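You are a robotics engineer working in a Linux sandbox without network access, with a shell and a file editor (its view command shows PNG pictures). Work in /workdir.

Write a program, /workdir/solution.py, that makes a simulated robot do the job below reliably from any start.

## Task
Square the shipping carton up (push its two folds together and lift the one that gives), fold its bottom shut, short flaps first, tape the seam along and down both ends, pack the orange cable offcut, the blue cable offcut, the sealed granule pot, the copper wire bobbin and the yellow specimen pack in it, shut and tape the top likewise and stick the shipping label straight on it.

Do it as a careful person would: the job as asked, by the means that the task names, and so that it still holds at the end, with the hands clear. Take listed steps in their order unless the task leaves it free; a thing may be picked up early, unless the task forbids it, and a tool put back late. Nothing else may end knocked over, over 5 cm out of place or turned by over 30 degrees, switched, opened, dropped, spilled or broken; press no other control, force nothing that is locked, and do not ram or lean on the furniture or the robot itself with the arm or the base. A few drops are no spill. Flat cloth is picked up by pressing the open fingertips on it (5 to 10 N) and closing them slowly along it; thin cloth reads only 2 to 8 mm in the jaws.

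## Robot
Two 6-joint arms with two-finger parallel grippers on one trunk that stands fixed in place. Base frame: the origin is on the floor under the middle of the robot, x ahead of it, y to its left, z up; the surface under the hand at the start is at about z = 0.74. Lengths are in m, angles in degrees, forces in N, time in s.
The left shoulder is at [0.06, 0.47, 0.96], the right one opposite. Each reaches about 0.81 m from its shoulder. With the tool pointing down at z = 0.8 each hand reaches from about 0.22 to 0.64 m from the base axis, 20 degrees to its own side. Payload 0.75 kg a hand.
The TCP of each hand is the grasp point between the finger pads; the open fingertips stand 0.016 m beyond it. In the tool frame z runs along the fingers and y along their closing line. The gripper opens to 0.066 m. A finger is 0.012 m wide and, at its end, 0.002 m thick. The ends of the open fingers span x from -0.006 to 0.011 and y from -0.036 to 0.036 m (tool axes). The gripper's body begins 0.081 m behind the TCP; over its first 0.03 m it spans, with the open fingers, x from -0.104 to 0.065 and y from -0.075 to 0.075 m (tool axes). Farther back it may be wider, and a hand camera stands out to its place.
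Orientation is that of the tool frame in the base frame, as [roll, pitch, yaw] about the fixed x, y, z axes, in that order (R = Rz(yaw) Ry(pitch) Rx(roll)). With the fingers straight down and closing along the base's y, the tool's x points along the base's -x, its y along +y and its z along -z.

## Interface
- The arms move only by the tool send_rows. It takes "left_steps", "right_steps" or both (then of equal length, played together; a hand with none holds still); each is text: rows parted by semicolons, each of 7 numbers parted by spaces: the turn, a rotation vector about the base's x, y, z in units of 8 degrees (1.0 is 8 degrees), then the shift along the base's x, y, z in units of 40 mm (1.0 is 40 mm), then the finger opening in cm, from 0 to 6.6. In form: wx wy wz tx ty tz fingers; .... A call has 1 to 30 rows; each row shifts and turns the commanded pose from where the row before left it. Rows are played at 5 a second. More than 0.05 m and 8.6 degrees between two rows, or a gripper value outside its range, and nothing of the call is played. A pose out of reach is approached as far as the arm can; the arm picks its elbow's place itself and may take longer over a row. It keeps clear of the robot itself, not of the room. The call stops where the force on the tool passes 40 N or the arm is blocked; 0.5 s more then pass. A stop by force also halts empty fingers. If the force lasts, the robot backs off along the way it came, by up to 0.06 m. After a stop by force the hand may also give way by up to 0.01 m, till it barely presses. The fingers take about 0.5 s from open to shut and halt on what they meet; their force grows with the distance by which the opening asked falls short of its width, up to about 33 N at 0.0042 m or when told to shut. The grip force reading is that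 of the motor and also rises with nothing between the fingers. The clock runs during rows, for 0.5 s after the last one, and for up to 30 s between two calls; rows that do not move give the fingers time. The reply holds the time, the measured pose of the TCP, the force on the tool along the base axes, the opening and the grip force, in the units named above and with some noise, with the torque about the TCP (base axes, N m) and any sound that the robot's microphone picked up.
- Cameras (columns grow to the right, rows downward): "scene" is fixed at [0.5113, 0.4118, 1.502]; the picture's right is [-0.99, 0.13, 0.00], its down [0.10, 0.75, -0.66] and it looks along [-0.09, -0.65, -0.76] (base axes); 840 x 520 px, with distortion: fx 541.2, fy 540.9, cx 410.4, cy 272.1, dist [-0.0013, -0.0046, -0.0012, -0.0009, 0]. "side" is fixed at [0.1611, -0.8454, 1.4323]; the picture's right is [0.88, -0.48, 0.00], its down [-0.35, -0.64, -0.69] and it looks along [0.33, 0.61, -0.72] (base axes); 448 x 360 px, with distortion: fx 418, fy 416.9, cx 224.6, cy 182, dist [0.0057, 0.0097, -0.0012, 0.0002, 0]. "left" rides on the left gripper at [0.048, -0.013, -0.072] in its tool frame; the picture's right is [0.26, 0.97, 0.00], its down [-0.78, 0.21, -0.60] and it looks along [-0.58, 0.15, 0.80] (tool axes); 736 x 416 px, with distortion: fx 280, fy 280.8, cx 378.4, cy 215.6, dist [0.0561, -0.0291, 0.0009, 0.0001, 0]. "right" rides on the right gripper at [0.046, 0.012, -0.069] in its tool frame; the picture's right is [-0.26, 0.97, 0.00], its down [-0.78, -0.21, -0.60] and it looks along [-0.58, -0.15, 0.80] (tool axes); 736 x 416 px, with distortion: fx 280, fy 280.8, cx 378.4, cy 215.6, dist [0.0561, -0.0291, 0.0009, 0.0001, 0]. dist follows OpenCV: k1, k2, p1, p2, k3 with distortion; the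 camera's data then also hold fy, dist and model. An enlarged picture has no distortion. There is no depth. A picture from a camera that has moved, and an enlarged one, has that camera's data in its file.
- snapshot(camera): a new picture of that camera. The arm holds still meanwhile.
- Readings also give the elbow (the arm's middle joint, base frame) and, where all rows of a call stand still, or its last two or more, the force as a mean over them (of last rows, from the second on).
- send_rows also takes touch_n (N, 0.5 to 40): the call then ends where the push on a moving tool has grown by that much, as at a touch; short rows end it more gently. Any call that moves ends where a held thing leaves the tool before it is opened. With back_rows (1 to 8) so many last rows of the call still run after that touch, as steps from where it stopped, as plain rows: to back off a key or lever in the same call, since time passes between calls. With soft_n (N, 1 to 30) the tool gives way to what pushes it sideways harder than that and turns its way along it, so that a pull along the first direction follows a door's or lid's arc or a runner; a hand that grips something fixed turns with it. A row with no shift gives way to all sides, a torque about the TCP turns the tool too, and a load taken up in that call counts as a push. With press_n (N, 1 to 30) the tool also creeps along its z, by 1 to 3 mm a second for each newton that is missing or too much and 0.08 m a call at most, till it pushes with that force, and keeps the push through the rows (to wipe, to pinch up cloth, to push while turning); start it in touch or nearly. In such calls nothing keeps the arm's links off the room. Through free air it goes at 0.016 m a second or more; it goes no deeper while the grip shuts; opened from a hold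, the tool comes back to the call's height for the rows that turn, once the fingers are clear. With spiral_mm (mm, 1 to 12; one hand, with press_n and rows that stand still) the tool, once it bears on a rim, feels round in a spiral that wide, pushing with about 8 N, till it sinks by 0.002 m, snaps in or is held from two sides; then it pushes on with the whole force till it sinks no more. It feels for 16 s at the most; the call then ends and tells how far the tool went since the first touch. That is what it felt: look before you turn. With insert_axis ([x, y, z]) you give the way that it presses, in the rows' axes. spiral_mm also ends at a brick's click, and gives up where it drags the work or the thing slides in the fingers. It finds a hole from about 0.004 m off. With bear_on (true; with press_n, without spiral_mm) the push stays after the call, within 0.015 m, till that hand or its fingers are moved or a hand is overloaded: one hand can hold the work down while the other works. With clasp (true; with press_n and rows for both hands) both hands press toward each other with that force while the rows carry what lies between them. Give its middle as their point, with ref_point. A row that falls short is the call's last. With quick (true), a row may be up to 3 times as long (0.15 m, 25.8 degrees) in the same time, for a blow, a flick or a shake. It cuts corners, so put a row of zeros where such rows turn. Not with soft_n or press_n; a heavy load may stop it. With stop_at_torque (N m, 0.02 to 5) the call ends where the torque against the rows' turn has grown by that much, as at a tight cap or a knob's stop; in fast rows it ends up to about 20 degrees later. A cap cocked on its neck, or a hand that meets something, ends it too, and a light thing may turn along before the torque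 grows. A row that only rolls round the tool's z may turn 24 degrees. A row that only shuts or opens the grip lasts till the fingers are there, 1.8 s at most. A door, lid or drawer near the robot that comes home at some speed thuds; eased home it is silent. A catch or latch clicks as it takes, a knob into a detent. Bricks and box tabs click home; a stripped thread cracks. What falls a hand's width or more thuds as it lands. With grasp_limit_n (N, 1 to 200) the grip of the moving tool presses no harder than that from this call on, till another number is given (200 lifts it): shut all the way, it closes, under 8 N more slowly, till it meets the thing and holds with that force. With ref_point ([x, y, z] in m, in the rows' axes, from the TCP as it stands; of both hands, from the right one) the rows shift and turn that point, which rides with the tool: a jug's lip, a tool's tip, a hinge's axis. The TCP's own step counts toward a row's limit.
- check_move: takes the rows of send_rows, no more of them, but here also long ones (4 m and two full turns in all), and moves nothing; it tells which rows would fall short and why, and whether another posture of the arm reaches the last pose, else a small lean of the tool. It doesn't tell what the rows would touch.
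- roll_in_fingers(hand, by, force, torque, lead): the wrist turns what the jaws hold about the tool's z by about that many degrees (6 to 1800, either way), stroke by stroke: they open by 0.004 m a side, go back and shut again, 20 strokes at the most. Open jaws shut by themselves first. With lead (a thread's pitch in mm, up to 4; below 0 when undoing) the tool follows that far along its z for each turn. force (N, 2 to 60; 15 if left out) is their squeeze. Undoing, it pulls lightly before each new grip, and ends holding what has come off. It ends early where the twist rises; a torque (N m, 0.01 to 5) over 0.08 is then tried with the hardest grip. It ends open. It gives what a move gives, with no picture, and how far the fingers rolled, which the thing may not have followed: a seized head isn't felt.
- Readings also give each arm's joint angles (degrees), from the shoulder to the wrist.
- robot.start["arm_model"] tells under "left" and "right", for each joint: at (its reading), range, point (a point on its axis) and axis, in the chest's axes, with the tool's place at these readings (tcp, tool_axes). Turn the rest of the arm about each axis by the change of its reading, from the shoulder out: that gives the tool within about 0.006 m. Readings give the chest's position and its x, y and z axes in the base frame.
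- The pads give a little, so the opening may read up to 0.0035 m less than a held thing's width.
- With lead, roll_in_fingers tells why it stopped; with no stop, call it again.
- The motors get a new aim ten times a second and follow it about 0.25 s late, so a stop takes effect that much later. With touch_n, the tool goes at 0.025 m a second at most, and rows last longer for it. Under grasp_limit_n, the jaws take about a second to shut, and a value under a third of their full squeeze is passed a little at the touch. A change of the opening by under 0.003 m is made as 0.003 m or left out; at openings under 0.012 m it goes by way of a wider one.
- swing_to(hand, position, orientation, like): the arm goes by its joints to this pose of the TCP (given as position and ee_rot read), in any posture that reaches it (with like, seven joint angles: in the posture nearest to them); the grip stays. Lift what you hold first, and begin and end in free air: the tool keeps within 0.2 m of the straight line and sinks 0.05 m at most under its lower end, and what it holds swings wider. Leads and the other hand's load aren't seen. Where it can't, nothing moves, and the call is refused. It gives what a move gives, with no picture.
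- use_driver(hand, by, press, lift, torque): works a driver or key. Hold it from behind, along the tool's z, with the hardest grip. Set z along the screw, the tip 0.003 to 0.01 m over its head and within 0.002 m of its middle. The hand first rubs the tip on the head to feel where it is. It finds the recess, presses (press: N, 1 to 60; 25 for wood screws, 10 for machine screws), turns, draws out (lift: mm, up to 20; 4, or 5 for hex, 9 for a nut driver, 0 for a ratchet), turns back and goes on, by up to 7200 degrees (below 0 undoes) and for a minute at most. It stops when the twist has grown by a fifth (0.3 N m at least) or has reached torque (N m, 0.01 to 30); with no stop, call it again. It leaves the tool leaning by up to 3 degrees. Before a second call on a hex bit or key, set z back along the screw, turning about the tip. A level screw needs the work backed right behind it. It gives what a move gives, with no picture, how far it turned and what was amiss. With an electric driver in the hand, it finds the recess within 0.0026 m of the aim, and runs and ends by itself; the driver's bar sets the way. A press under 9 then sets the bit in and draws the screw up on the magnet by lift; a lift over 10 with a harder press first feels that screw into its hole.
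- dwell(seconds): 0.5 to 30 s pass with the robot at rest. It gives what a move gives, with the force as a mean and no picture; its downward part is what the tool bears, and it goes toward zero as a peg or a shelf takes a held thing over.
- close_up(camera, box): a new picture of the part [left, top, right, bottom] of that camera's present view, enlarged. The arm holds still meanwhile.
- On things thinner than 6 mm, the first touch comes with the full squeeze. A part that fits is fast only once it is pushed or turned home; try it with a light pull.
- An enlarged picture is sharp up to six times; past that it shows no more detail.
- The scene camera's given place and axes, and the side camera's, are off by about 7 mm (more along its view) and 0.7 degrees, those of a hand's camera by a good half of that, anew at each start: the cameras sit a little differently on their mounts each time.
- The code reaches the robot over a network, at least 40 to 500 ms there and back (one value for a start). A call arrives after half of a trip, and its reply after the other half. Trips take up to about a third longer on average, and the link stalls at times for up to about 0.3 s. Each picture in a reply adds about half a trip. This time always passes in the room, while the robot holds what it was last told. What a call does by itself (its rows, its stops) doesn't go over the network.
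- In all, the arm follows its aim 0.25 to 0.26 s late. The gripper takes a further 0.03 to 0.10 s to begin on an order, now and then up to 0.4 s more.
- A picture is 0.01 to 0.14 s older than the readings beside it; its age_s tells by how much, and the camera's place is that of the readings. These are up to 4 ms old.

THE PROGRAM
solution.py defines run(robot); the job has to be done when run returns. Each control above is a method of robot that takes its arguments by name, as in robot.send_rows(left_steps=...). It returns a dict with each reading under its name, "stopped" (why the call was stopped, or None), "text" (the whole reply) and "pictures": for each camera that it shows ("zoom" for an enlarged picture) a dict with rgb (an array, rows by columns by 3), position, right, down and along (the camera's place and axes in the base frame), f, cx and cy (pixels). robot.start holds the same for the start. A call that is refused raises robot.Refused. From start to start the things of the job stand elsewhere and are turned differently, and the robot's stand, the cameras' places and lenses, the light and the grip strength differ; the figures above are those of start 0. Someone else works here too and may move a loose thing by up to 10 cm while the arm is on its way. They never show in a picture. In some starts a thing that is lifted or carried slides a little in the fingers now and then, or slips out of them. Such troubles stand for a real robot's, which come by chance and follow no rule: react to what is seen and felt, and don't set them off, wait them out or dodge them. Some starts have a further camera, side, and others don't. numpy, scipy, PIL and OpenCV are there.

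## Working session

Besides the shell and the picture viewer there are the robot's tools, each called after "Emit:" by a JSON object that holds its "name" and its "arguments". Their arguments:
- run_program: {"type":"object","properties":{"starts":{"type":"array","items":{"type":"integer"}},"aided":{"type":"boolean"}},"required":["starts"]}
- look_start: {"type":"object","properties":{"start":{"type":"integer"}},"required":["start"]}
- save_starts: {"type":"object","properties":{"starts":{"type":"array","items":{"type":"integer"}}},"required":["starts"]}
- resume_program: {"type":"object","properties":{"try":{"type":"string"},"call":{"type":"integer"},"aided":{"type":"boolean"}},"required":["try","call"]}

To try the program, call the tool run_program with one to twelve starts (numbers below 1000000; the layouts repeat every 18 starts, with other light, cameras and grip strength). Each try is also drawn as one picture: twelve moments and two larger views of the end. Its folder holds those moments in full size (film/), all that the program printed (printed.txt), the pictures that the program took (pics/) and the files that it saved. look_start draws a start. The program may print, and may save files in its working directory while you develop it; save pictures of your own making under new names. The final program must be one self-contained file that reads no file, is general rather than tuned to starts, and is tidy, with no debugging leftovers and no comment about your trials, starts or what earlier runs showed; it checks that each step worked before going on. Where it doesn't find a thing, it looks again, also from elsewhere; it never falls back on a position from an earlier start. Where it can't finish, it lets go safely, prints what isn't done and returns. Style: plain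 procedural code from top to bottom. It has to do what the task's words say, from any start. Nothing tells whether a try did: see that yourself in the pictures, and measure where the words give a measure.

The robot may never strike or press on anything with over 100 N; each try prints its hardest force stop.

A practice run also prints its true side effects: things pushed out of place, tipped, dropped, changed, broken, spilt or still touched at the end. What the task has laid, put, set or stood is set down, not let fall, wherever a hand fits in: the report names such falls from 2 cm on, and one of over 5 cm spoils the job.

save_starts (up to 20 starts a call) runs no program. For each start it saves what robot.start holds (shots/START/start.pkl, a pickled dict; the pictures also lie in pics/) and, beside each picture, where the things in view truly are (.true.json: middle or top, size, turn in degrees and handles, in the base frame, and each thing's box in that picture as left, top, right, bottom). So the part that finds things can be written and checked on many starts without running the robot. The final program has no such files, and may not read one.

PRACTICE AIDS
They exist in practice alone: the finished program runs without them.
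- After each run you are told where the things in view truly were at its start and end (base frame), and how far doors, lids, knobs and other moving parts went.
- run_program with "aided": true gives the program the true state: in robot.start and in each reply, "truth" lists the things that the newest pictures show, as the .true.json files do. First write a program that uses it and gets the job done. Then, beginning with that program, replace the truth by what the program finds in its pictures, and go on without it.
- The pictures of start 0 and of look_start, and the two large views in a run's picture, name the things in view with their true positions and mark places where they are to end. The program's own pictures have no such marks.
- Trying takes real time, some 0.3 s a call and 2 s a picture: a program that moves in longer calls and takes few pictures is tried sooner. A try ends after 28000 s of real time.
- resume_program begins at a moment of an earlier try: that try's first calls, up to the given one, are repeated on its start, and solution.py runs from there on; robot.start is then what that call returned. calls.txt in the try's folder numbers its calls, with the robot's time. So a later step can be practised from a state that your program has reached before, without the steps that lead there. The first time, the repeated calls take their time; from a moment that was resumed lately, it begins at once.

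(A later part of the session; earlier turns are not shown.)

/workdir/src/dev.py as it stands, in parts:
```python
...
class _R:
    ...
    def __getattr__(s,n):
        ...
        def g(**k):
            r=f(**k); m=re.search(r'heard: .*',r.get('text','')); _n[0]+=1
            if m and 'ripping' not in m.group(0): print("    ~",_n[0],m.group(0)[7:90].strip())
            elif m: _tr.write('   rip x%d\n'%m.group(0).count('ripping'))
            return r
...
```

```bash
cd /workdir && for s in 6 15 16 7 14; do echo "== $s"; grep "STOP\|FAILED\|NO TAPE\|JAM\|NOT IN\|GUN\|HELD\|  L \|CRASH\|~\|searched\|drew" runs/089_start$s/log.txt | cut -c1-170; done
```

```text
== 6
  GUN 178 25 0 -5 0 -2 [ 3 57]
    ~ 185 rip
    ~ 186 rip, rip
    ~ 191 rip
    ~ 192 rip, rip, rip
    ~ 194 rip, rip, rip, rip
    ~ 195 rip, rip
    ~ 202 rip
    ~ 203 rip
    ~ 204 snap
  GUN 540 25 0 -4 0 -3 [ 0 79]
    ~ 545 rip
    ~ 546 rip, rip
    ~ 551 rip
    ~ 552 rip, rip, rip, rip
    ~ 554 rip
  STOP 554 roll ['tape_seam:1555'] right: row 11 (row 11: joint 4, 6 at its end; short by 0.006 m and 1.0 degrees)
    ~ 555 rip
  STOP 555 roll ['tape_seam:1556'] right: row 2 (row 2: joint 4, 6 at its end; short by 0.01 m and 1.0 degrees)
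    ~ 557 rip
  STOP 558 roll ['tape_seam:1558'] right: row 3 (row 3: joint 4, 6 at its end; short by 0.006 m and 2.0 degrees)
  STOP 559 roll ['stick_to_wall:1539'] right: row 3 (row 3: joint 4, 6 at its end; short by 0.005 m and 2.0 degrees)
  STOP 560 roll ['stick_to_wall:1539'] right: row 3 (row 3: joint 4, 6 at its end; short by 0.006 m and 2.0 degrees)
  STOP 561 roll ['stick_to_wall:1539'] right: row 3 (row 3: joint 4, 6 at its end; short by 0.005 m and 2.0 degrees)
  STOP 562 roll ['stick_to_wall:1539'] right: row 3 (row 3: joint 4, 6 at its end; short by 0.004 m and 2.0 degrees)
  STOP 563 roll ['stick_to_wall:1539'] right: row 3 (row 3: joint 4, 6 at its end; short by 0.005 m and 2.0 degrees)
  STOP 564 roll ['tape_seam:1560'] stopped in row 3 (right hand): F passed its limit at 40 N (the readings are from after the
  STOP 565 roll ['tape_seam:1561'] right: row 1 (row 1: joint 4, 6 at its end; short by 0.009 m and 2.0 degrees)
  STOP 566 tape_seam ['tape_up:1589'] stopped in row 5 (left hand): the arm was blocked; the commanded pose is now the measured 
    ~ 567 snap
  NO TAPE 578 left
  GUN 591 27 0 -4 0 -2 [ 0 79]
    ~ 596 rip
    ~ 597 rip, rip
    ~ 602 rip
    ~ 603 rip, rip, rip
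    ~ 605 rip, rip
  STOP 605 roll ['tape_seam:1555'] right: row 13 (row 13: joint 4, 6 at its end; short by 0.006 m and 1.0 degrees)
    ~ 606 rip
  STOP 606 roll ['tape_seam:1556'] right: row 2 (row 2: joint 4, 6 at its end; short by 0.009 m and 1.0 degrees)
  STOP 609 roll ['tape_seam:1558'] right: row 3 (row 3: joint 4, 6 at its end; short by 0.005 m and 2.0 degrees)
  STOP 610 roll ['stick_to_wall:1539'] right: row 4 (row 4: joint 4, 6 at its end; short by 0.005 m and 2.0 degrees)
  STOP 611 roll ['stick_to_wall:1539'] right: row 3 (row 3: joint 4, 6 at its end; short by 0.005 m and 2.0 degrees)
  STOP 612 roll ['stick_to_wall:1539'] right: row 4 (row 4: joint 4, 6 at its end; short by 0.006 m and 3.0 degrees)
  STOP 613 roll ['stick_to_wall:1539'] right: row 3 (row 3: joint 4, 6 at its end; short by 0.005 m and 2.0 degrees)
  STOP 614 roll ['stick_to_wall:1539'] right: row 3 (row 3: joint 4, 6 at its end; short by 0.005 m and 2.0 degrees)
  STOP 615 roll ['tape_seam:1560'] right: row 3 (row 3: joint 4, 6 at its end; short by 0.004 m and 2.0 degrees)
  STOP 616 roll ['tape_seam:1561'] stopped in row 2 (right hand): F passed its limit at 43 N (the readings are from after the
  STOP 617 tape_seam ['tape_up:1589'] stopped in row 5 (left hand): the arm was blocked; the commanded pose is now the measured 
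    ~ 618 snap
  NO TAPE 629 left
  GUN 642 25 0 -3 0 -2 [ 1 80]
    ~ 647 rip
    ~ 648 rip, rip
    ~ 653 rip
    ~ 654 rip, rip, rip
    ~ 656 rip, rip
  STOP 656 roll ['tape_seam:1555'] right: row 12 (row 12: joint 4, 6 at its end; short by 0.006 m and 0.0 degrees)
    ~ 657 rip
  STOP 657 roll ['tape_seam:1556'] right: row 2 (row 2: joint 4, 6 at its end; short by 0.011 m and 1.0 degrees)
    ~ 659 rip
  STOP 659 hold_down ['tape_seam:1557'] stopped in row 20 (left hand): F passed its limit at 40 N (the readings are from after the
  STOP 660 roll ['tape_seam:1558'] right: row 3 (row 3: joint 4, 6 at its end; short by 0.006 m and 3.0 degrees)
  STOP 661 roll ['stick_to_wall:1539'] right: row 3 (row 3: joint 4, 6 at its end; short by 0.006 m and 2.0 degrees)
  STOP 662 roll ['stick_to_wall:1539'] right: row 3 (row 3: joint 4, 6 at its end; short by 0.004 m and 2.0 degrees)
  STOP 663 roll ['stick_to_wall:1539'] right: row 3 (row 3: joint 4, 6 at its end; short by 0.005 m and 2.0 degrees)
  STOP 664 roll ['stick_to_wall:1539'] right: row 4 (row 4: joint 4, 6 at its end; short by 0.006 m and 3.0 degrees)
  STOP 665 roll ['stick_to_wall:1539'] right: row 3 (row 3: joint 4, 6 at its end; short by 0.005 m and 2.0 degrees)
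  STOP 666 roll ['tape_seam:1560'] stopped in row 3 (right hand): F passed its limit at 40 N (the readings are from after the
  STOP 667 roll ['tape_seam:1561'] right: row 2 (row 2: joint 4, 6 at its end; short by 0.009 m and 4.0 degrees)
  STOP 668 tape_seam ['tape_up:1589'] stopped in row 5 (left hand): F passed its limit at 40 N (the readings are from after the 
    ~ 669 snap
  NO TAPE 680 left
FAILED pics2 680 the tape does not lie all along the seam and down both ends
== 15
  STOP 97 open_flat ['square_up:1768'] stopped in row 12 (right hand): F passed its limit at 43 N (the readings are from after th
  GUN 182 25 0 2 0 0 [ 0 59]
    ~ 187 rip
    ~ 188 rip, rip, rip
    ~ 194 rip, rip, rip
    ~ 196 rip, rip, rip, rip, rip
    ~ 197 rip
    ~ 198 rip
    ~ 203 rip
    ~ 204 rip
    ~ 205 snap
  GUN 524 25 0 3 0 -1 [ 0 82]
    ~ 529 rip
    ~ 530 rip, rip, rip
    ~ 536 rip, rip, rip, rip
    ~ 538 rip, rip
  STOP 538 roll ['tape_seam:1555'] right: row 14 (row 14: joint 4, 6 at its end; short by 0.005 m and 1.0 degrees)
  STOP 539 roll ['tape_seam:1556'] right: row 1 (row 1: joint 4, 6 at its end; short by 0.006 m and 1.0 degrees)
    ~ 541 rip
  STOP 542 roll ['tape_seam:1558'] right: row 2 (row 2: joint 4, 6 at its end; short by 0.005 m and 2.0 degrees)
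  STOP 543 roll ['stick_to_wall:1539'] right: row 2 (row 2: joint 4, 6 at its end; short by 0.004 m and 2.0 degrees)
  STOP 544 roll ['stick_to_wall:1539'] right: row 2 (row 2: joint 4, 6 at its end; short by 0.004 m and 2.0 degrees)
  STOP 545 roll ['stick_to_wall:1539'] right: row 2 (row 2: joint 4, 6 at its end; short by 0.004 m and 2.0 degrees)
  STOP 546 roll ['stick_to_wall:1539'] right: row 2 (row 2: joint 4, 6 at its end; short by 0.004 m and 2.0 degrees)
  STOP 547 roll ['stick_to_wall:1539'] stopped in row 3 (right hand): F passed its limit at 40 N (the readings are from after the
  STOP 548 roll ['tape_seam:1560'] right: row 2 (row 2: joint 4, 6 at its end; short by 0.004 m and 1.0 degrees)
  STOP 549 roll ['tape_seam:1561'] right: row 1 (row 1: joint 4, 6 at its end; short by 0.009 m and 2.0 degrees)
    ~ 550 rip
    ~ 551 snap
  NO TAPE 562 left
  GUN 576 25 0 2 0 -1 [ 0 80]
    ~ 581 rip
    ~ 582 rip, rip, rip
    ~ 588 rip, rip, rip
    ~ 590 rip, rip, rip
  STOP 590 roll ['tape_seam:1555'] right: row 15 (row 15: joint 4, 6 at its end; short by 0.005 m and 1.0 degrees)
  STOP 591 roll ['tape_seam:1556'] stopped in row 2 (right hand): the arm was blocked; the commanded pose is now the measured
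  STOP 594 roll ['tape_seam:1558'] right: row 1 (row 1: joint 4, 6 at its end; short by 0.006 m and 1.0 degrees)
  STOP 595 roll ['stick_to_wall:1539'] right: row 1 (row 1: joint 4, 6 at its end; short by 0.008 m and 1.0 degrees)
  STOP 596 roll ['stick_to_wall:1539'] right: row 1 (row 1: joint 4, 6 at its end; short by 0.008 m and 1.0 degrees)
  STOP 597 roll ['stick_to_wall:1539'] right: row 1 (row 1: joint 4, 6 at its end; short by 0.008 m and 1.0 degrees)
  STOP 598 roll ['stick_to_wall:1539'] right: row 1 (row 1: joint 4, 6 at its end; short by 0.009 m and 1.0 degrees)
  STOP 599 roll ['stick_to_wall:1539'] right: row 1 (row 1: joint 4, 6 at its end; short by 0.009 m and 1.0 degrees)
  STOP 600 roll ['tape_seam:1560'] right: row 1 (row 1: joint 4, 6 at its end; short by 0.009 m and 1.0 degrees)
  STOP 601 roll ['tape_seam:1561'] right: row 1 (row 1: joint 4, 6 at its end; short by 0.011 m and 2.0 degrees)
    ~ 603 snap
  NO TAPE 614 left
  GUN 628 25 0 2 0 -1 [ 0 81]
    ~ 633 rip
    ~ 634 rip, rip
    ~ 639 rip
    ~ 640 rip, rip
    ~ 642 rip, rip
  STOP 642 roll ['tape_seam:1555'] right: row 13 (row 13: joint 4, 6 at its end; short by 0.005 m and 1.0 degrees)
    ~ 643 rip
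  STOP 643 roll ['tape_seam:1556'] right: row 1 (row 1: joint 4, 6 at its end; short by 0.006 m and 1.0 degrees)
    ~ 645 rip
  STOP 646 roll ['tape_seam:1558'] right: row 2 (row 2: joint 4, 6 at its end; short by 0.005 m and 2.0 degrees)
  STOP 647 roll ['stick_to_wall:1539'] right: row 2 (row 2: joint 4, 6 at its end; short by 0.004 m and 2.0 degrees)
  STOP 648 roll ['stick_to_wall:1539'] right: row 2 (row 2: joint 4, 6 at its end; short by 0.003 m and 2.0 degrees)
  STOP 649 roll ['stick_to_wall:1539'] right: row 2 (row 2: joint 4, 6 at its end; short by 0.004 m and 2.0 degrees)
  STOP 650 roll ['stick_to_wall:1539'] right: row 2 (row 2: joint 4, 6 at its end; short by 0.004 m and 2.0 degrees)
  STOP 651 roll ['stick_to_wall:1539'] stopped in row 3 (right hand): F passed its limit at 40 N (the readings are from after the
  STOP 652 roll ['tape_seam:1560'] right: row 2 (row 2: joint 4, 6 at its end; short by 0.004 m and 1.0 degrees)
  STOP 653 roll ['tape_seam:1561'] right: row 1 (row 1: joint 4, 6 at its end; short by 0.01 m and 2.0 degrees)
    ~ 655 snap
  NO TAPE 665 left
FAILED pics2 665 the tape does not lie all along the seam and down both ends
== 16
  STOP 150 bend_pair ['fold_long_flaps:1422'] left: row 4 (row 4: the arm is stretched; short by 0.005 m and 0.0 degrees)
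  GUN 168 48 0 2 0 -3 [24 54]
    ~ 174 rip
    ~ 175 rip, rip
    ~ 180 rip
    ~ 181 rip, rip, rip
    ~ 183 rip, rip, rip, rip, rip, rip
    ~ 184 rip
    ~ 185 rip
    ~ 190 rip
    ~ 191 rip
    ~ 192 snap
  STOP 430 travel ['put_in:1619'] stopped in row 5 (right hand): the held thing left the tool; the commanded pose is now the
  STOP 431 travel ['see_carton:1107'] left: row 15 (row 15: the arm would meet the other arm; short by 0.01 m and 3.0 degrees)
  STOP 432 travel ['see_carton:1107'] left: row 1 (row 1: the arm would meet the other arm; short by 0.014 m and 4.0 degrees)
  STOP 435 let_go ['put_in:1639'] right: row 1 (row 1: the arm would meet the other arm; short by 0.011 m and 1.0 degrees)
  NOT IN 435 yellow specimen pack
  searched yellow specimen pack
  STOP 470 settle ['carry_to:1330'] left: row 3 (row 3: the arm is stretched; short by 0.029 m and 3.0 degrees)
  GUN 527 52 0 1 0 2 [34 78]
    ~ 534 rip
    ~ 535 snap, rip, snap, rip, rip, rip
    ~ 540 rip
    ~ 541 rip, rip, rip
    ~ 543 rip, rip, rip, rip, rip
    ~ 544 rip, rip
    ~ 550 rip
    ~ 551 rip, snap, rip
    ~ 552 snap
FAILED pics2 568 the carton was not found
== 7
  STOP 42 take ['move_item:967'] stopped in row 3 (left hand): the held thing left the tool; the commanded pose is now the 
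  GUN 219 47 0 -1 0 -1 [27 62]
    ~ 225 rip
    ~ 226 rip, rip
    ~ 231 rip
    ~ 232 rip, rip, rip
    ~ 234 rip, rip, rip, rip
    ~ 235 rip, rip, rip
    ~ 241 rip
    ~ 242 rip
    ~ 243 snap
  STOP 279 travel ['carry:1146'] left: row 2 (row 2: the arm is stretched; short by 0.006 m and 1.0 degrees)
  drew 472 left yellow specimen pack
  GUN 573 47 0 0 0 -3 [ 1 83]
    ~ 578 rip
    ~ 579 rip, rip
    ~ 584 rip
    ~ 585 rip, rip, rip
    ~ 587 rip, rip, rip, rip
    ~ 588 rip, rip, rip
    ~ 594 rip
    ~ 595 rip, snap, rip
    ~ 596 snap
  HELD 623 (-63, 90) -1 2 4 23 10 [59 83]
   L [0.393, -0.109, 0.845] off -4.0 tilt 0 [0.844, 0.845]
== 14
  GUN 173 48 0 -1 0 -3 [31 63]
    ~ 178 rip
    ~ 179 rip, rip
    ~ 184 rip
    ~ 185 rip, rip, rip
    ~ 187 rip, rip, rip, rip, rip, rip
    ~ 188 rip
    ~ 189 rip
    ~ 195 rip
    ~ 196 rip
    ~ 197 snap
  GUN 563 49 0 -1 0 -4 [ 2 83]
    ~ 570 rip
    ~ 571 rip, rip, rip
    ~ 576 rip
    ~ 577 rip, rip
    ~ 579 rip, rip, rip, rip, rip
    ~ 580 rip, rip
    ~ 586 rip
    ~ 587 rip
    ~ 588 snap
  HELD 615 (-63, 90) -2 -1 3 19 9 [59 67]
   L [0.381, -0.113, 0.845] off -3.0 tilt 0 [0.844, 0.845]
```

```bash
cd /workdir && sed -i "s/'ripping' not in m.group(0)/not re.fullmatch(r'heard: (rip,? ?)*',m.group(0).strip())/; s/m.group(0).count('ripping')/m.group(0).count('rip')/" src/dev.py; for s in 17 9 7 14; do echo "== $s"; grep "carry:.*stand_bottom" runs/089_start$s/trace.txt | sed 's/<stand_bottom_up:[0-9]*//' | head -14 | cut -c1-170; done; grep -A16 "^23[7-9]" runs/089_start11/trace.txt | head -14| cut -c1-200
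```

```text
== 17
62 t190 travel:747<carry:1146 l(304 -38 874) e(-3 7 5) F(-4 6 3) g41.6 r(318 -331 873) e(-5 4 4) F(-3 1 4) g41.9
63 t191 settle:257<carry:1148 l(307 -45 870) e(0 -1 0) F(-6 5 6) g41.6 r(323 -337 870) e(1 -2 0) F(-4 3 5) g41.9
64 t193 carry:1150 l(311 -69 867) e(3 3 -3) F(-7 25 9) g41.6 r(326 -312 869) e(4 -6 -1) F(5 -18 -7) g41.9
65 t195 carry:1158 l(317 -69 867) e(0 0 0) F(-1 2 1) g41.4 r(328 -314 869) e(0 0 0) F(0 0 1) g41.9 STOP stopped in row 1 (left hand): the force on the tool passed its lim
66 t197 carry:1160 l(317 -69 889) e(0 1 -8) F(5 -5 -8) g41.4 r(327 -313 898) e(0 0 -2) F(4 -3 -8) g41.9
67 t199 carry:1163 l(314 -34 893) e(-1 0 -3) F(5 -6 -8) g41.6 r(329 -347 900) e(0 2 1) F(-4 2 3) g41.9
== 9
137 t318 travel:747<carry:1146 l(314 -100 862) e(0 3 -8) F(-4 6 5) g41.8 r(288 -393 872) e(-5 0 2) F(4 -2 -5) g42.0
138 t319 settle:257<carry:1148 l(313 -101 869) e(-1 2 -1) F(-4 5 4) g41.8 r(296 -394 871) e(2 -1 1) F(-5 2 4) g42.0
139 t321 carry:1150 l(317 -127 870) e(5 4 0) F(-6 24 8) g41.0 r(299 -370 870) e(3 -4 0) F(1 -19 2) g41.9
140 t322 carry:1158 l(325 -127 869) e(14 8 -1) F(-7 35 9) g40.9 r(301 -370 870) e(5 -9 0) F(-4 -28 0) g41.9
141 t323 carry:1158 l(330 -128 869) e(0 0 0) F(0 0 0) g41.8 r(301 -370 869) e(0 0 0) F(0 -1 0) g41.9 STOP stopped in row 1 (left hand): the force on the tool passed its l
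142 t324 carry:1160 l(329 -127 888) e(0 1 -8) F(6 -7 -7) g41.8 r(300 -369 896) e(-2 1 -1) F(4 -2 -8) g42.0
143 t327 carry:1163 l(333 -90 890) e(-1 2 -7) F(5 -8 -7) g41.8 r(297 -407 896) e(0 -1 -1) F(-3 3 4) g42.0
== 7
144 t313 travel:747<carry:1146 l(348 -51 873) e(-1 4 3) F(-6 5 4) g41.8 r(343 -345 871) e(-2 1 2) F(6 -3 -8) g42.2
145 t314 settle:257<carry:1148 l(350 -55 870) e(1 -1 0) F(-6 4 5) g41.8
146 t316 carry:1150 l(352 -79 869) e(3 4 -1) F(-7 18 7) g41.5 r(346 -321 872) e(0 -3 2) F(3 -13 2) g42.2
147 t317 carry:1158 l(360 -79 869) e(11 9 -1) F(-7 28 8) g41.1 r(348 -321 872) e(2 -8 2) F(-1 -20 3) g42.2
148 t318 carry:1158 l(360 -79 869) e(12 10 -1) F(-7 27 8) g41.5 r(348 -321 872) e(2 -9 2) F(-6 -21 4) g41.8
149 t319 carry:1158 l(360 -78 870) e(11 11 -11) F(5 16 -7) g41.5 r(349 -320 882) e(3 -9 0) F(-2 -22 -5) g42.2
150 t320 carry:1158 l(360 -78 884) e(11 11 -19) F(6 12 -10) g41.5 r(351 -319 905) e(5 -8 1) F(6 -21 -6) g42.2
151 t322 carry:1158 l(364 -79 953) e(15 10 -17) F(3 16 -8) g41.5 r(352 -321 971) e(6 -10 1) F(5 -22 -6) g42.2
152 t325 carry:1158 l(369 -78 955) e(20 11 -15) F(8 16 -7) g41.8 r(352 -321 975) e(7 -10 5) F(5 -24 -1) g41.8
153 t327 carry:1158 l(366 -79 959) e(17 10 -12) F(7 13 -6) g41.5 r(350 -320 974) e(5 -9 3) F(4 -21 -2) g42.2
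154 t329 carry:1158 l(388 -73 965) e(18 9 -6) F(-6 25 2) g41.5 r(371 -315 972) e(4 -11 2) F(-9 -18 2) g42.2
155 t331 carry:1158 l(444 -50 965) e(13 9 -5) F(-8 14 1) g41.8 r(437 -292 966) e(6 -11 -4) F(-9 -10 2) g42.2
156 t333 carry:1158 l(447 -48 898) e(15 11 1) F(-6 19 8) g41.5 r(435 -289 901) e(4 -9 4) F(-8 -12 13) g42.2
157 t335 carry:1163 l(432 -22 891) e(-1 -1 -6) F(8 -7 -7) g41.8 r(428 -317 896) e(-2 1 -1) F(-7 2 4) g42.2
== 14
99 t217 travel:747<carry:1146 l(311 -42 868) e(-4 3 -1) F(1 -2 3) g42.0 r(316 -335 872) e(0 1 2) F(4 -2 -4) g42.0
100 t218 settle:257<carry:1148 l(314 -45 871) e(0 0 1) F(-4 5 4) g42.0
101 t220 carry:1150 l(319 -69 869) e(4 4 -1) F(-7 21 8) g41.7 r(316 -312 869) e(0 -4 -1) F(1 -14 6) g41.9
102 t221 carry:1158 l(327 -69 868) e(13 9 -2) F(-8 32 9) g41.4 r(316 -312 869) e(0 -9 0) F(-3 -24 3) g41.9
103 t222 carry:1158 l(328 -70 868) e(14 9 -2) F(-8 32 12) g41.2 r(318 -313 869) e(2 -11 -1) F(-5 -24 5) g41.9
104 t223 carry:1158 l(328 -68 868) e(13 11 -12) F(8 13 -8) g41.2 r(319 -311 881) e(3 -9 -1) F(1 -21 -6) g41.9
105 t224 carry:1158 l(327 -69 884) e(12 10 -19) F(6 14 -11) g41.3 r(319 -311 904) e(4 -9 0) F(5 -20 -5) g42.3
106 t226 carry:1158 l(329 -69 948) e(15 10 -22) F(2 22 -10) g41.3 r(319 -312 969) e(3 -10 -1) F(1 -24 -4) g42.3
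107 t228 carry:1158 l(337 -68 954) e(22 11 -16) F(8 17 -9) g42.0 r(318 -312 971) e(2 -11 1) F(-4 -24 0) g42.3
108 t229 carry:1158 l(332 -69 959) e(18 10 -11) F(5 18 -6) g41.9 r(319 -312 973) e(3 -10 2) F(3 -22 1) g42.1
109 t231 carry:1158 l(356 -65 962) e(19 10 -8) F(-6 27 2) g41.7 r(342 -308 969) e(3 -11 -1) F(-7 -22 2) g42.1
110 t233 carry:1158 l(420 -53 962) e(14 8 -9) F(-8 18 3) g41.9 r(409 -296 967) e(4 -12 -3) F(-7 -13 2) g41.9
111 t235 carry:1158 l(430 -49 910) e(14 10 -8) F(-7 16 3) g42.0 r(419 -293 914) e(2 -11 -4) F(-6 -11 3) g41.9
112 t236 carry:1158 l(432 -48 896) e(15 10 -2) F(-9 19 7) g42.1 r(420 -292 900) e(4 -10 3) F(-7 -12 14) g42.0
239 t590 travel:747<carry:1146<stand_upright:1361 l(339 -143 845) e(-2 7 -7) F(-7 9 4) g41.8 r(343 -441 852) e(-2 0 -1) F(-2 0 2) g41.8
240 t591 settle:257<carry:1148<stand_upright:1361 l(342 -151 853) e(0 -1 0) F(-6 10 5) g41.8 r(346 -441 854) e(1 0 1) F(6 -3 -5) g41.8
241 t594 carry:1150<stand_upright:1361 l(350 -173 850) e(8 5 -3) F(-8 29 8) g42.2 r(349 -421 854) e(3 -8 1) F(7 -24 -6) g41.8
242 t594 carry:1158<stand_upright:1361 l(352 -175 850) e(10 6 -3) F(-11 35 9) g42.2 r(351 -422 855) e(5 -12 2) F(-3 -21 -1) g41.8
243 t595 carry:1158<stand_upright:1361 l(352 -176 850) e(10 6 -3) F(-10 35 10) g42.5 r(353 -423 859) e(7 -13 6) F(-1 -21 2) g42.5
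244 t596 carry:1158<stand_upright:1361 l(351 -175 849) e(9 7 -15) F(5 8 -7) g42.5 r(351 -422 870) e(5 -13 5) F(0 -19 -2) g42.2
245 t598 carry:1158<stand_upright:1361 l(352 -174 853) e(10 9 -35) F(10 -3 -15) g42.2 r(350 -420 891) e(5 -11 2) F(8 -19 -6) g42.2
246 t600 carry:1158<stand_upright:1361 l(346 -177 869) e(0 0 0) F(0 0 0) g42.2 r(349 -415 948) e(0 0 0) F(-2 2 3) g41.8 STOP stopped in row 6 (left hand): the arm was blocked (hand on something o
247 t602 carry:1160<stand_upright:1361 l(355 -176 846) e(0 0 0) F(0 2 6) g42.2 r(351 -422 905) e(0 0 0) F(2 -2 -4) g41.8 STOP stopped in row 7 (left hand): the force on the tool passed its limit a
248 t604 carry:1163<stand_upright:1361 l(354 -141 846) e(-1 0 -1) F(8 -10 -6) g41.8 r(350 -456 909) e(-1 1 4) F(-4 5 4) g41.8
250 t613 travel:747<see_carton:1107<stand_upright:1363 l(287 -23 1063) e(3 -5 2) F(9 -18 8) g66.0 r(329 -456 1016) e(1 -1 -1) F(8 -1 3) g66.0
253 t616 travel:747<look_from:780<shows_tape:1569 l(358 -76 849) e(-5 9 -1) F(2 -2 3) g66.0
255 t618 travel:747<look_from:780<shows_tape:1569 r(371 -507 855) e(-3 1 2) F(-6 3 2) g66.0
258 t623 travel:747<clear_hands:1802 l(275 293 1076) e(5 -8 12) F(-1 -1 -5) g66.0
```

```bash
cd /workdir && ls runs/080_start1 runs/083_start1; grep -n -A32 "^STEEP_TILT" runs/080_start1/solution.py 2>/dev/null | cut -c1-170; cat runs/081_start1/log.txt runs/083_start1/log.txt | cut -c1-150 | grep "^   c"
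```

```text
runs/080_start1:
calls.txt
film
film.png
log.txt
looks.pkl
pics
printed.txt
solution.py
state2.pkl

runs/083_start1:
calls.txt
film
film.png
log.txt
looks.pkl
pics
printed.txt
solution.py
state2.pkl
1113:STEEP_TILT, LOW_TILT, SPLAY = 40, 80, 30
1114-OFF_MIDDLE = 0.023  # how far from the middle of its walls' height the carton is clasped to be turned over
1115-SQUEEZE, LAG = 0.006, 0.01  # how far into its wall each hand is sent at first; how far the two together are to stay behind that
1116-
1117-
1118-def clasp_on(point, az, tilt, spin, clear=-SQUEEZE):
1119-    """Waypoints that put the open fingertips of both hands at the carton's end walls, on either side of a point."""
1120-    poses = {}
1121-    for hand, inward, R in (("left", heading(az), tool(az, tilt, -spin)), ("right", -heading(az), tool(az + 180, max(tilt, LOW_TILT), spin))):
1122-        poses[hand] = tip_at(point - inward * (HALF_LENGTH + clear), R, OPEN)
1123-    return poses
1124-
1125-
1126-def together(poses, **options):
1127-    """Play a list of waypoints for both hands."""
1128-    return go(**{h: [both[h] for both in poses] for h in HANDS}, **options)
1129-
1130-
1131-def carry(keys):
1132-    """Clasp the carton at the first of some poses, each given as for clasp_on, carry it through the others and let go."""
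1133-    if travel(**clasp_on(*keys[0], 0.022)):
1134-        raise Failed("the hands could not get to the carton's ends")
1135-    settle(**clasp_on(*keys[0], 0.022))
1136-    squeeze = SQUEEZE
1137-    together([clasp_on(*keys[0])], step=0.005, hold=1)
1138-    legs = [np.linspace(a, b, int(np.abs((b - a) / [0.012, 0.012, 0.012, 3, 4, 6]).max()) + 2) for a, b in zip(*[[np.r_[key] for key in keys[k:]] for k in (0, 1)])]
1139-    for way in [part for leg in legs for part in np.array_split(leg[1:], len(leg) // 9 + 1)]:
1140-        lag = sum(sign * (S["aim"][h][0] - pose(h)[0]) @ heading(way[0][3]) for h, sign in zip(HANDS, (1, -1)))
1141-        squeeze = np.clip(squeeze + (LAG - lag) / 2.5, 0.003, 0.012); dbg(way,lag,squeeze)
1142-        if together([clasp_on(k[:3], *k[3:], -squeeze) for k in way]):
1143-            drop = min(fingertips(h)[2] for h in HANDS) - keys[-1][0][2]
1144-            go(**{h: [shifted(h, -Z * drop)] for h in HANDS}, step=0.008)
1145-            break
   c 355 -173 876 -51 40 0 lag 11 sq 5 None
   c 366 -211 876 -73 40 0 lag 9 sq 5 None
   c 377 -243 865 -93 81 180 lag 11 sq 5 None
   c 377 -243 924 -93 87 180 lag 8 sq 5 None
   c 377 -243 960 -93 90 174 lag 8 sq 6 None
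   c 377 -243 960 -93 90 128 lag 8 sq 6 None
   c 377 -243 960 -93 90 81 lag 9 sq 7 None
   c 377 -243 960 -93 90 35 lag 12 sq 6 None
   c 377 -243 948 -93 89 0 lag 9 sq 6 None
   c 377 -243 876 -93 84 0 lag 9 sq 6 None
   c 876 -48 40 0 lag 11 sq 5 l d=0.2 err 2 10 -2 r d=-0.7 err -1 -2 -9 ('286 -231 877', -49.0, 90)
   c 876 -48 40 0 lag 10 sq 4 l d=0.2 err 3 0 -3 r d=-0.3 err 4 -2 -3 ('287 -232 878', -49.0, 90)
   c 876 -51 40 0 lag 9 sq 4 l d=-2.4 err -3 -4 3 r d=2.3 err 6 -1 2 ('287 -233 879', -49.0, 90)
   c 876 -54 40 0 lag 9 sq 4 l d=-2.2 err 1 7 0 r d=2.5 err -6 5 4 ('283 -234 876', -51.0, 90)
   c 876 -59 40 0 lag 9 sq 5 l d=-2.1 err -1 -6 -1 r d=2.0 err 0 -4 -2 ('282 -237 877', -57.0, 90)
   c 876 -76 40 0 lag 9 sq 5 l d=-2.2 err -10 5 1 r d=2.3 err 0 -4 1 ('281 -242 878', -74.0, 90)
   c 853 -92 80 180 lag 11 sq 9 l d=0.4 err -4 4 5 r d=0.4 err -2 -3 -5 ('291 -244 876', -92.0, 90)
   c 853 -92 80 180 lag 18 sq 10 l d=0.5 err -1 3 6 r d=0.5 err 2 -4 -7 ('294 -243 876', -93.0, 90)
   c 865 -92 81 180 lag 19 sq 10 l d=0.1 err 0 -1 2 r d=0.4 err 4 -2 -6 ('295 -242 877', -94.0, 90)
   c 877 -92 82 180 lag 19 sq 10 l d=-0.2 err -2 4 -2 r d=0.1 err -8 9 -2 ('294 -241 886', -93.0, 91)
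   c 901 -92 84 180 lag 18 sq 11 l d=-0.2 err 3 4 -3 r d=-0.1 err 1 -1 1 ('296 -241 906', -93.0, 90)
   c 960 -92 90 174 lag 17 sq 11 l d=0.1 err 2 -8 2 r d=0.2 err 4 -1 -3 ('298 -243 981', -94.0, 90)
   c 960 -92 90 139 lag 19 sq 12 l d=-0.4 err -4 10 0 r d=-0.2 err -1 -10 -5 ('300 -243 928', -95.0, 56)
   c 960 -92 90 105 lag 19 sq 12 l d=-1.0 err -2 10 -8 r d=-0.7 err 0 -12 -5 ('331 -245 886', -96.0, 21)
   c 960 -92 90 70 lag 20 sq 11 l d=-0.5 err -4 8 -5 r d=-1.3 err -3 -17 -4 ('380 -248 868', -97.0, 14)
   c 960 -92 90 35 lag 22 sq 10 l d=-0.7 err 3 20 -5 r d=-0.8 err 3 -10 -6 ('432 -257 881', -97.0, 49)
   c 960 -92 90 0 lag 18 sq 11 l d=1.3 err 0 16 -18 r d=0.1 err 4 -8 3 ('461 -257 923', -95.0, 84)
   c 888 -92 85 0 lag 19 sq 11 l d=0.4 err 15 2 -5 r d=-0.8 err 5 -5 -10 ('466 -256 874', -94.0, 91)
```

```bash
cd /workdir && for s in 6 7 14 15 16; do echo "== $s"; grep "carry:1158<stand_upright" runs/089_start$s/trace.txt | sed 's/carry:1158<stand_upright:[0-9]*//; s/ g4[0-9.]*//g' | sed -n '2p;4p;5p;6p;8p;10p;12p' | cut -c1-170; done
```

```text
== 6
242 t596  l(393 -99 851) e(12 9 -2) F(-9 23 8) r(384 -347 858) e(5 -11 5) F(-4 -14 -1)
244 t598  l(394 -99 874) e(12 9 -15) F(7 3 -10) r(385 -346 890) e(6 -10 2) F(8 -15 -7)
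245 t600  l(396 -101 952) e(14 8 -8) F(5 6 -5) r(386 -346 960) e(7 -11 0) F(7 -14 -6)
246 t602  l(400 -101 954) e(18 8 -5) F(-5 23 -4) r(388 -346 961) e(9 -11 2) F(8 -22 -5)
248 t605  l(402 -100 957) e(21 9 -2) F(6 12 -3) r(384 -345 960) e(5 -11 0) F(5 -19 -5)
250 t609  l(398 -100 953) e(17 8 -6) F(6 9 -6) r(383 -347 963) e(5 -11 4) F(4 -15 -3)
252 t613  l(388 -101 817) e(6 8 0) F(-10 28 13) r(386 -347 820) e(8 -12 4) F(-2 -18 10)
== 7
286 t692  l(409 -125 854) e(10 9 1) F(-8 22 7) r(395 -370 853) e(2 -11 0) F(-3 -14 -3)
288 t694  l(410 -126 879) e(10 8 -10) F(7 -1 -8) r(398 -369 889) e(5 -11 0) F(8 -12 -7)
289 t696  l(411 -128 949) e(11 7 -11) F(3 6 -5) r(398 -370 959) e(5 -12 -1) F(6 -14 -5)
290 t698  l(416 -129 956) e(17 7 -3) F(-4 20 -3) r(400 -370 960) e(7 -13 1) F(8 -18 -4)
292 t702  l(418 -127 957) e(19 8 -3) F(6 11 -3) r(397 -369 958) e(4 -12 -1) F(5 -19 -6)
294 t706  l(411 -128 951) e(12 7 -8) F(1 10 -4) r(397 -370 960) e(4 -12 0) F(5 -13 -5)
296 t710  l(406 -126 814) e(7 9 -3) F(-11 24 8) r(396 -369 816) e(3 -11 0) F(-4 -13 5)
== 14
266 t612  l(400 -80 851) e(8 9 -1) F(-9 23 8) r(402 -327 853) e(7 -11 0) F(-2 -14 -2)
268 t614  l(398 -80 875) e(6 9 -13) F(5 4 -8) r(402 -326 888) e(7 -10 -1) F(8 -13 -5)
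269 t616  l(401 -83 952) e(9 7 -8) F(4 7 -4) r(404 -327 957) e(8 -11 -3) F(8 -15 -5)
270 t618  l(404 -83 953) e(12 7 -6) F(-6 21 -4) r(405 -327 959) e(10 -12 -1) F(10 -19 -4)
272 t622  l(407 -82 956) e(16 8 -3) F(2 14 -4) r(402 -326 960) e(7 -12 0) F(7 -19 -4)
274 t626  l(407 -82 956) e(15 8 -4) F(-5 20 -2) r(403 -326 960) e(8 -12 1) F(5 -18 -2)
276 t630  l(402 -79 814) e(10 11 -3) F(-9 23 8) r(400 -323 818) e(5 -9 1) F(-8 -12 11)
== 15
248 t608  l(403 -122 854) e(11 7 1) F(-11 28 10) r(398 -368 851) e(4 -12 -2) F(0 -17 -5)
250 t610  l(404 -121 878) e(12 8 -11) F(6 2 -8) r(398 -367 886) e(4 -11 -2) F(9 -14 -7)
251 t612  l(407 -123 955) e(15 6 -5) F(4 7 -4) r(398 -367 957) e(5 -12 -3) F(11 -16 -7)
252 t614  l(408 -124 957) e(16 6 -3) F(-3 19 -3) r(400 -368 959) e(6 -13 -1) F(6 -18 -6)
254 t618  l(410 -123 958) e(18 7 -2) F(-5 24 -1) r(399 -367 957) e(5 -13 -3) F(8 -21 -6)
256 t622  l(409 -123 956) e(17 7 -4) F(0 14 -3) r(400 -369 960) e(6 -14 0) F(6 -17 -4)
258 t626  l(399 -122 816) e(7 8 -1) F(-11 28 11) r(400 -367 821) e(6 -12 4) F(-2 -14 12)
== 16
230 t566  l(399 -134 850) e(11 7 -3) F(-10 28 9) r(398 -380 852) e(5 -13 -1) F(0 -18 -4)
232 t568  l(399 -136 870) e(11 6 -18) F(7 4 -8) r(399 -380 888) e(7 -13 -1) F(8 -19 -4)
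233 t569  l(403 -137 951) e(15 5 -10) F(4 6 -5) r(399 -380 957) e(7 -14 -3) F(7 -17 -7)
234 t571  l(405 -137 952) e(17 6 -7) F(-6 22 -4) r(400 -378 960) e(8 -13 1) F(10 -22 -3)
236 t575  l(408 -135 955) e(20 8 -5) F(-5 20 -2) r(395 -377 959) e(3 -12 -1) F(2 -18 -3)
238 t579  l(407 -136 955) e(19 7 -5) F(-2 19 -2) r(398 -379 962) e(6 -14 3) F(4 -19 -1)
240 t583  l(398 -135 815) e(9 8 -2) F(-13 31 12) r(398 -378 820) e(6 -13 3) F(-3 -17 10)
```

```bash
cd /workdir && for s in 4 9 10; do echo "== $s"; grep -v "MARK" runs/089_start$s/log.txt | cut -c1-150 | head -30; done; grep "open_flat" runs/089_start4/trace.txt | grep -v "see_carton" | sed 's/<square_up:[0-9]*//' | cut -c1-130
```

```text
== 4
  edge 0.206 leaflet None
    touched left 421 20 753 F -4 5 -1
  [41] take left orange cab False tilt 9 gap 44.0
    touched left 423 18 746 F -2 2 -1
  [49] take left orange cab True tilt 9 gap 27.5
    touched left 396 327 744 F 1 0 3
  set left 396 326 27 True
goal [  0.32  -0.3  -96.  ]
  FLAT 422 -269 -69.2 true 419 -268 -69.0
  FLAT 322 -300 -94.6 true 319 -301 -95.0
goal [  0.32  -0.3  -96.  ]
  FLAT 323 -299 -94.3 true 321 -297 -94.0
goal [  0.32  -0.3  -96.  ]
  FLAT 324 -294 -94.3 true 321 -295 -94.0
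  BOX 148 lying 340 -190 -94 1 0 0 0 0 agree 0.34
   T  C(336 -194 742) yaw-94 W=93
  STOP 155 carry ['stand_bottom_up:1308'] stopped in row 1 (left hand): F passed its limit at 40 N (the readings are from after the 
FAILED stood 167 the carton was not found
== 9
  edge 0.202 leaflet None
  [42] take left blue cable False tilt 0 gap 40.0
  [44] take left blue cable False tilt 0 gap 66.0
  [52] take left blue cable True tilt 0 gap 23.4
  set left 372 290 7 True
  [68] take left orange cab True tilt 14 gap 28.9
    touched left 496 252 749 F -2 1 2
  set left 492 250 12 True
goal [  0.32  -0.36 -96.  ]
  FLAT 430 -349 -82.3 true 432 -350 -82.0
  FLAT 321 -358 -93.5 true 322 -359 -93.0
goal [  0.32  -0.36 -96.  ]
  FLAT 321 -356 -93.7 true 321 -356 -94.0
  BOX 134 lying 326 -250 -94 0 0 0 0 0 agree 0.33
   T  C(330 -253 742) yaw-93 W=92
  STOP 141 carry ['stand_bottom_up:1308'] stopped in row 1 (left hand): F passed its limit at 40 N (the readings are from after the 
FAILED stood 153 the carton was not found
== 10
  edge 0.178 leaflet None
goal [  0.365  -0.32  -96.   ]
  FLAT 304 -190 -70.5 true 308 -190 -70.0
  FLAT 368 -232 -93.7 true 373 -231 -94.0
  FLAT 364 -216 -94.7 true 369 -215 -95.0
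  FLAT 367 -224 -96.3 true 372 -224 -96.0
  FLAT 366 -216 -95.6 true 370 -215 -96.0
  FLAT 366 -221 -95.6 true 370 -220 -96.0
  FLAT 368 -217 -95.3 true 374 -216 -95.0
  FLAT 365 -221 -95.2 true 371 -220 -95.0
FAILED opened 82 the flat carton could not be drawn to where both hands reach it
70 t144 travel:747<open_flat:1247 l(336 -75 754) e(-4 6 -11) F(-6 10 4) g0.0 r(305 -515 770) e(0 -1 0) F(-4 4 4) g12.5
71 t145 settle:257<open_flat:1248 l(339 -79 762) e(-1 1 -4) F(-2 1 -6) g0.0
72 t147 settle:257<open_flat:1248 l(342 -82 767) e(2 -1 1) F(2 -1 -3) g0.0
73 t148 open_flat:1249 l(339 -81 741) e(-1 0 2) F(-4 5 5) g0.0 r(305 -513 746) e(0 0 4) F(-8 0 20) g11.5
74 t150 open_flat:1250 l(340 -93 741) e(1 5 4) F(-7 19 11) g0.0 r(308 -502 747) e(1 -7 4) F(0 -17 9) g11.5
76 t159 open_flat:1261 r(317 -379 898) e(-1 -1 0) F(2 -2 -4) g12.5
77 t161 open_flat:1263 r(318 -371 904) e(0 -1 0) F(-1 0 -6) g32.5
78 t164 open_flat:1265 r(317 -340 896) e(-2 -1 0) F(0 -1 4) g32.5
79 t166 open_flat:1266 l(351 41 843) e(1 -1 6) F(6 -7 -4) g0.0
80 t172 open_flat:1267 r(328 -212 855) e(-2 -4 -3) F(-5 -6 1) g32.5
82 t203 open_flat:1269 r(319 -323 901) e(-1 -1 -1) F(5 3 -2) g32.5
83 t206 open_flat:1270 r(317 -353 940) e(-1 -1 -2) F(-1 0 -6) g32.5
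101 t239 travel:747<open_flat:1247 l(332 -73 757) e(-8 6 -9) F(-5 8 4) g0.0 r(306 -508 770) e(-2 5 0) F(-4 2 4) g13.0
102 t240 settle:257<open_flat:1248 l(341 -77 763) e(1 3 -2) F(-7 8 4) g0.0 r(308 -513 769) e(1 -1 0) F(-4 3 2) g13.0
103 t242 settle:257<open_flat:1248 l(340 -82 767) e(0 -2 1) F(-2 3 -2) g0.0
104 t243 open_flat:1249 l(344 -80 741) e(4 0 2) F(-2 2 4) g0.0 r(309 -512 746) e(2 0 4) F(-11 -1 27) g11.5
105 t245 open_flat:1250 l(345 -91 741) e(6 5 4) F(-7 18 13) g0.0 r(313 -501 747) e(4 -8 4) F(-2 -17 14) g12.3
107 t254 open_flat:1261 r(324 -377 896) e(2 0 -3) F(1 -1 -3) g13.0
108 t256 open_flat:1263 r(323 -368 901) e(0 1 -3) F(0 -1 -5) g32.3
109 t259 open_flat:1265 r(320 -339 893) e(0 -1 -3) F(1 -2 4) g32.3
110 t261 open_flat:1266 l(350 42 839) e(1 -1 2) F(6 -7 -4) g0.0
111 t267 open_flat:1267 r(330 -210 851) e(0 -3 -6) F(-5 -6 0) g32.3
113 t298 open_flat:1269 r(321 -322 897) e(0 -1 -4) F(8 3 -3) g32.3
114 t301 open_flat:1270 r(320 -352 937) e(1 -1 -5) F(0 1 -6) g32.3
132 t334 travel:747<open_flat:1247 l(330 -66 753) e(-11 9 -12) F(-6 8 4) g0.0 r(306 -508 768) e(-2 0 -2) F(-4 3 4) g13.0
133 t336 settle:257<open_flat:1248 l(345 -74 764) e(4 1 -1) F(-8 8 3) g0.0
134 t337 settle:257<open_flat:1248 l(340 -77 765) e(-1 -2 -1) F(8 -10 -4) g0.0
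135 t339 open_flat:1249 l(343 -75 741) e(2 1 2) F(-6 9 6) g0.0 r(309 -507 746) e(1 1 4) F(-11 -2 25) g11.5
136 t340 open_flat:1250 l(346 -88 741) e(6 4 4) F(-8 20 12) g0.0 r(313 -498 747) e(3 -8 4) F(-1 -20 14) g11.5
138 t349 open_flat:1261 r(326 -374 904) e(3 -1 5) F(-4 -6 8) g13.5
139 t351 open_flat:1263 r(324 -367 904) e(1 -1 0) F(0 -2 -5) g32.3
140 t354 open_flat:1265 r(327 -337 903) e(5 -4 8) F(-3 -19 32) g33.0
141 t357 open_flat:1266 l(354 45 842) e(4 -2 5) F(7 -6 -5) g0.0
142 t362 open_flat:1267 r(335 -204 862) e(4 -1 5) F(-6 -9 14) g32.0
144 t393 open_flat:1269 r(323 -315 905) e(0 1 3) F(5 2 4) g32.8
145 t396 open_flat:1270 r(320 -347 940) e(0 -1 -2) F(0 1 -6) g32.5
```

```bash
cd /workdir && for s in 6 7 9 11 12 14 15 16 17; do echo "== $s $(grep -m1 goal runs/089_start$s/log.txt) $(grep FLAT runs/089_start$s/log.txt | tail -1)"; grep "open_flat:12\(49\|50\|61\|65\)" runs/089_start$s/trace.txt | grep -v "see_carton" | sed 's/<square_up:[0-9]*//; s/t[0-9]* open_flat//' | cut -c1-150; done
```

```text
== 6 goal [  0.335  -0.2   -90.   ]   FLAT 337 -199 -90.6 true 340 -195 -90.0
88 :1249 l(341 20 741) e(1 -1 2) F(-6 5 7) g0.0 r(335 -414 747) e(0 0 4) F(-13 -4 24) g11.6
89 :1250 l(346 10 741) e(7 6 4) F(-9 24 19) g0.0 r(339 -405 747) e(4 -10 5) F(-4 -19 12) g11.8
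91 :1261 r(345 -282 904) e(5 -2 6) F(-5 -6 7) g13.1
93 :1265 r(344 -239 903) e(7 0 11) F(-8 -10 17) g32.5
== 7 goal [  0.365  -0.3   -90.   ]   FLAT 367 -297 -89.7 true 371 -299 -90.0
128 :1249 l(367 -80 741) e(1 -2 2) F(-6 7 5) g0.0 r(370 -512 745) e(2 -1 2) F(-10 2 14) g12.6
129 :1250 l(373 -91 741) e(7 3 4) F(-10 22 13) g0.0 r(373 -503 745) e(4 -11 2) F(4 -15 2) g12.2
131 :1261 r(377 -384 902) e(5 -5 6) F(6 -7 8) g13.6
133 :1265 r(377 -344 902) e(9 -8 9) F(2 -16 27) g33.0
== 9 goal [  0.32  -0.36 -96.  ]   FLAT 321 -356 -93.7 true 321 -356 -94.0
91 :1249 l(334 -138 740) e(-1 1 1) F(2 1 6) g0.0 r(307 -571 747) e(-1 1 4) F(-8 1 18) g12.0
92 :1250 l(338 -152 740) e(4 4 3) F(-9 28 13) g0.0 r(309 -564 746) e(0 -10 4) F(2 -19 4) g11.8
94 :1261 r(314 -438 898) e(-2 1 0) F(6 -3 -2) g13.3
96 :1265 r(317 -398 896) e(-1 0 0) F(5 -2 -1) g32.0
121 :1249 l(335 -139 740) e(-1 -2 1) F(-6 10 4) g0.0 r(307 -572 747) e(-1 -3 4) F(-5 3 10) g11.5
122 :1250 l(339 -151 740) e(4 2 3) F(-9 25 11) g0.0 r(309 -562 747) e(0 -11 5) F(3 -15 -1) g10.6
124 :1261 r(318 -442 903) e(1 -5 4) F(5 -7 5) g12.8
126 :1265 r(322 -403 904) e(3 -8 8) F(1 -13 15) g32.2
== 11 goal [  0.335  -0.32  -90.   ]   FLAT 335 -320 -89.9 true 339 -324 -90.0
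85 :1249 l(336 -98 741) e(2 2 3) F(-6 8 5) g0.0 r(335 -535 745) e(-1 -1 3) F(-10 4 19) g11.2
86 :1250 l(337 -113 740) e(2 4 3) F(-9 18 10) g0.0 r(338 -526 745) e(3 -11 3) F(1 -17 8) g11.6
88 :1261 r(342 -405 903) e(4 -4 6) F(2 -9 15) g13.3
90 :1265 r(341 -368 904) e(6 -9 9) F(-2 -20 26) g32.0
== 12 goal [  0.335  -0.22  -90.   ]   FLAT 333 -219 -89.5 true 331 -219 -90.0
75 :1249 l(332 0 742) e(1 -1 3) F(-7 12 12) g0.0 r(335 -434 746) e(1 -1 4) F(-10 1 17) g11.5
76 :1250 l(339 -10 741) e(0 0 0) F(2 2 5) g0.0 r(338 -425 746) e(0 0 0) F(-2 -2 4) g10.3 STOP stopped in row 5 (left hand): the force on the tool pass
78 :1261 r(343 -302 903) e(5 -2 6) F(-3 -6 8) g13.2
80 :1265 r(341 -262 903) e(7 -4 10) F(-10 -18 20) g32.4
== 14 goal [  0.335  -0.3   -90.   ]   FLAT 337 -297 -88.8 true 334 -302 -89.0
84 :1249 l(332 -77 741) e(0 1 2) F(-2 7 5) g0.0 r(342 -511 745) e(1 0 3) F(-11 0 17) g11.9
85 :1250 l(334 -91 739) e(1 4 2) F(-9 22 15) g0.0 r(345 -502 745) e(3 -10 2) F(1 -17 5) g12.0
87 :1261 r(345 -379 902) e(3 -2 6) F(2 -6 13) g14.0
89 :1265 r(346 -345 903) e(7 -8 8) F(-4 -22 32) g33.0
== 15 goal [  0.35  -0.3  -90.  ]   FLAT 349 -298 -88.3 true 345 -298 -88.0
92 :1249 l(342 -80 744) e(0 -2 5) F(-1 2 4) g0.0 r(357 -512 746) e(1 0 4) F(-8 -1 17) g11.8
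93 :1250 l(345 -92 741) e(2 3 5) F(-8 21 13) g0.0 r(358 -504 746) e(3 -11 4) F(2 -17 8) g11.5
95 :1261 r(358 -383 903) e(4 -3 5) F(5 -7 10) g13.0
97 :1265 r(357 -345 905) e(0 0 0) F(0 -2 6) g32.2 STOP stopped in row 12 (right hand): the force on the tool passed its limit
== 16 goal [  0.35  -0.3  -90.  ]   FLAT 349 -302 -89.9 true 349 -306 -91.0
77 :1249 l(347 -82 740) e(-2 0 1) F(-6 8 4) g0.0 r(349 -516 747) e(0 0 5) F(-12 -2 23) g11.3
78 :1250 l(350 -95 740) e(1 4 3) F(-9 21 11) g0.0 r(352 -508 747) e(3 -10 5) F(2 -18 10) g12.0
80 :1261 r(354 -385 903) e(3 -2 4) F(4 -7 10) g13.8
82 :1265 r(355 -347 903) e(6 -7 9) F(-3 -21 32) g32.7
== 17 goal [  0.335  -0.3   -90.   ]   FLAT 339 -292 -87.1 true 341 -292 -87.0
46 :1249 l(327 -73 742) e(-1 0 3) F(0 2 4) g0.0 r(349 -506 745) e(0 0 3) F(-9 0 16) g11.8
47 :1250 l(330 -86 741) e(1 4 4) F(-10 22 13) g0.0 r(352 -498 745) e(3 -11 3) F(1 -18 7) g10.9
49 :1261 r(349 -376 903) e(3 -2 6) F(4 -8 15) g13.8
51 :1265 r(348 -340 903) e(7 -9 8) F(-1 -19 26) g32.5
```

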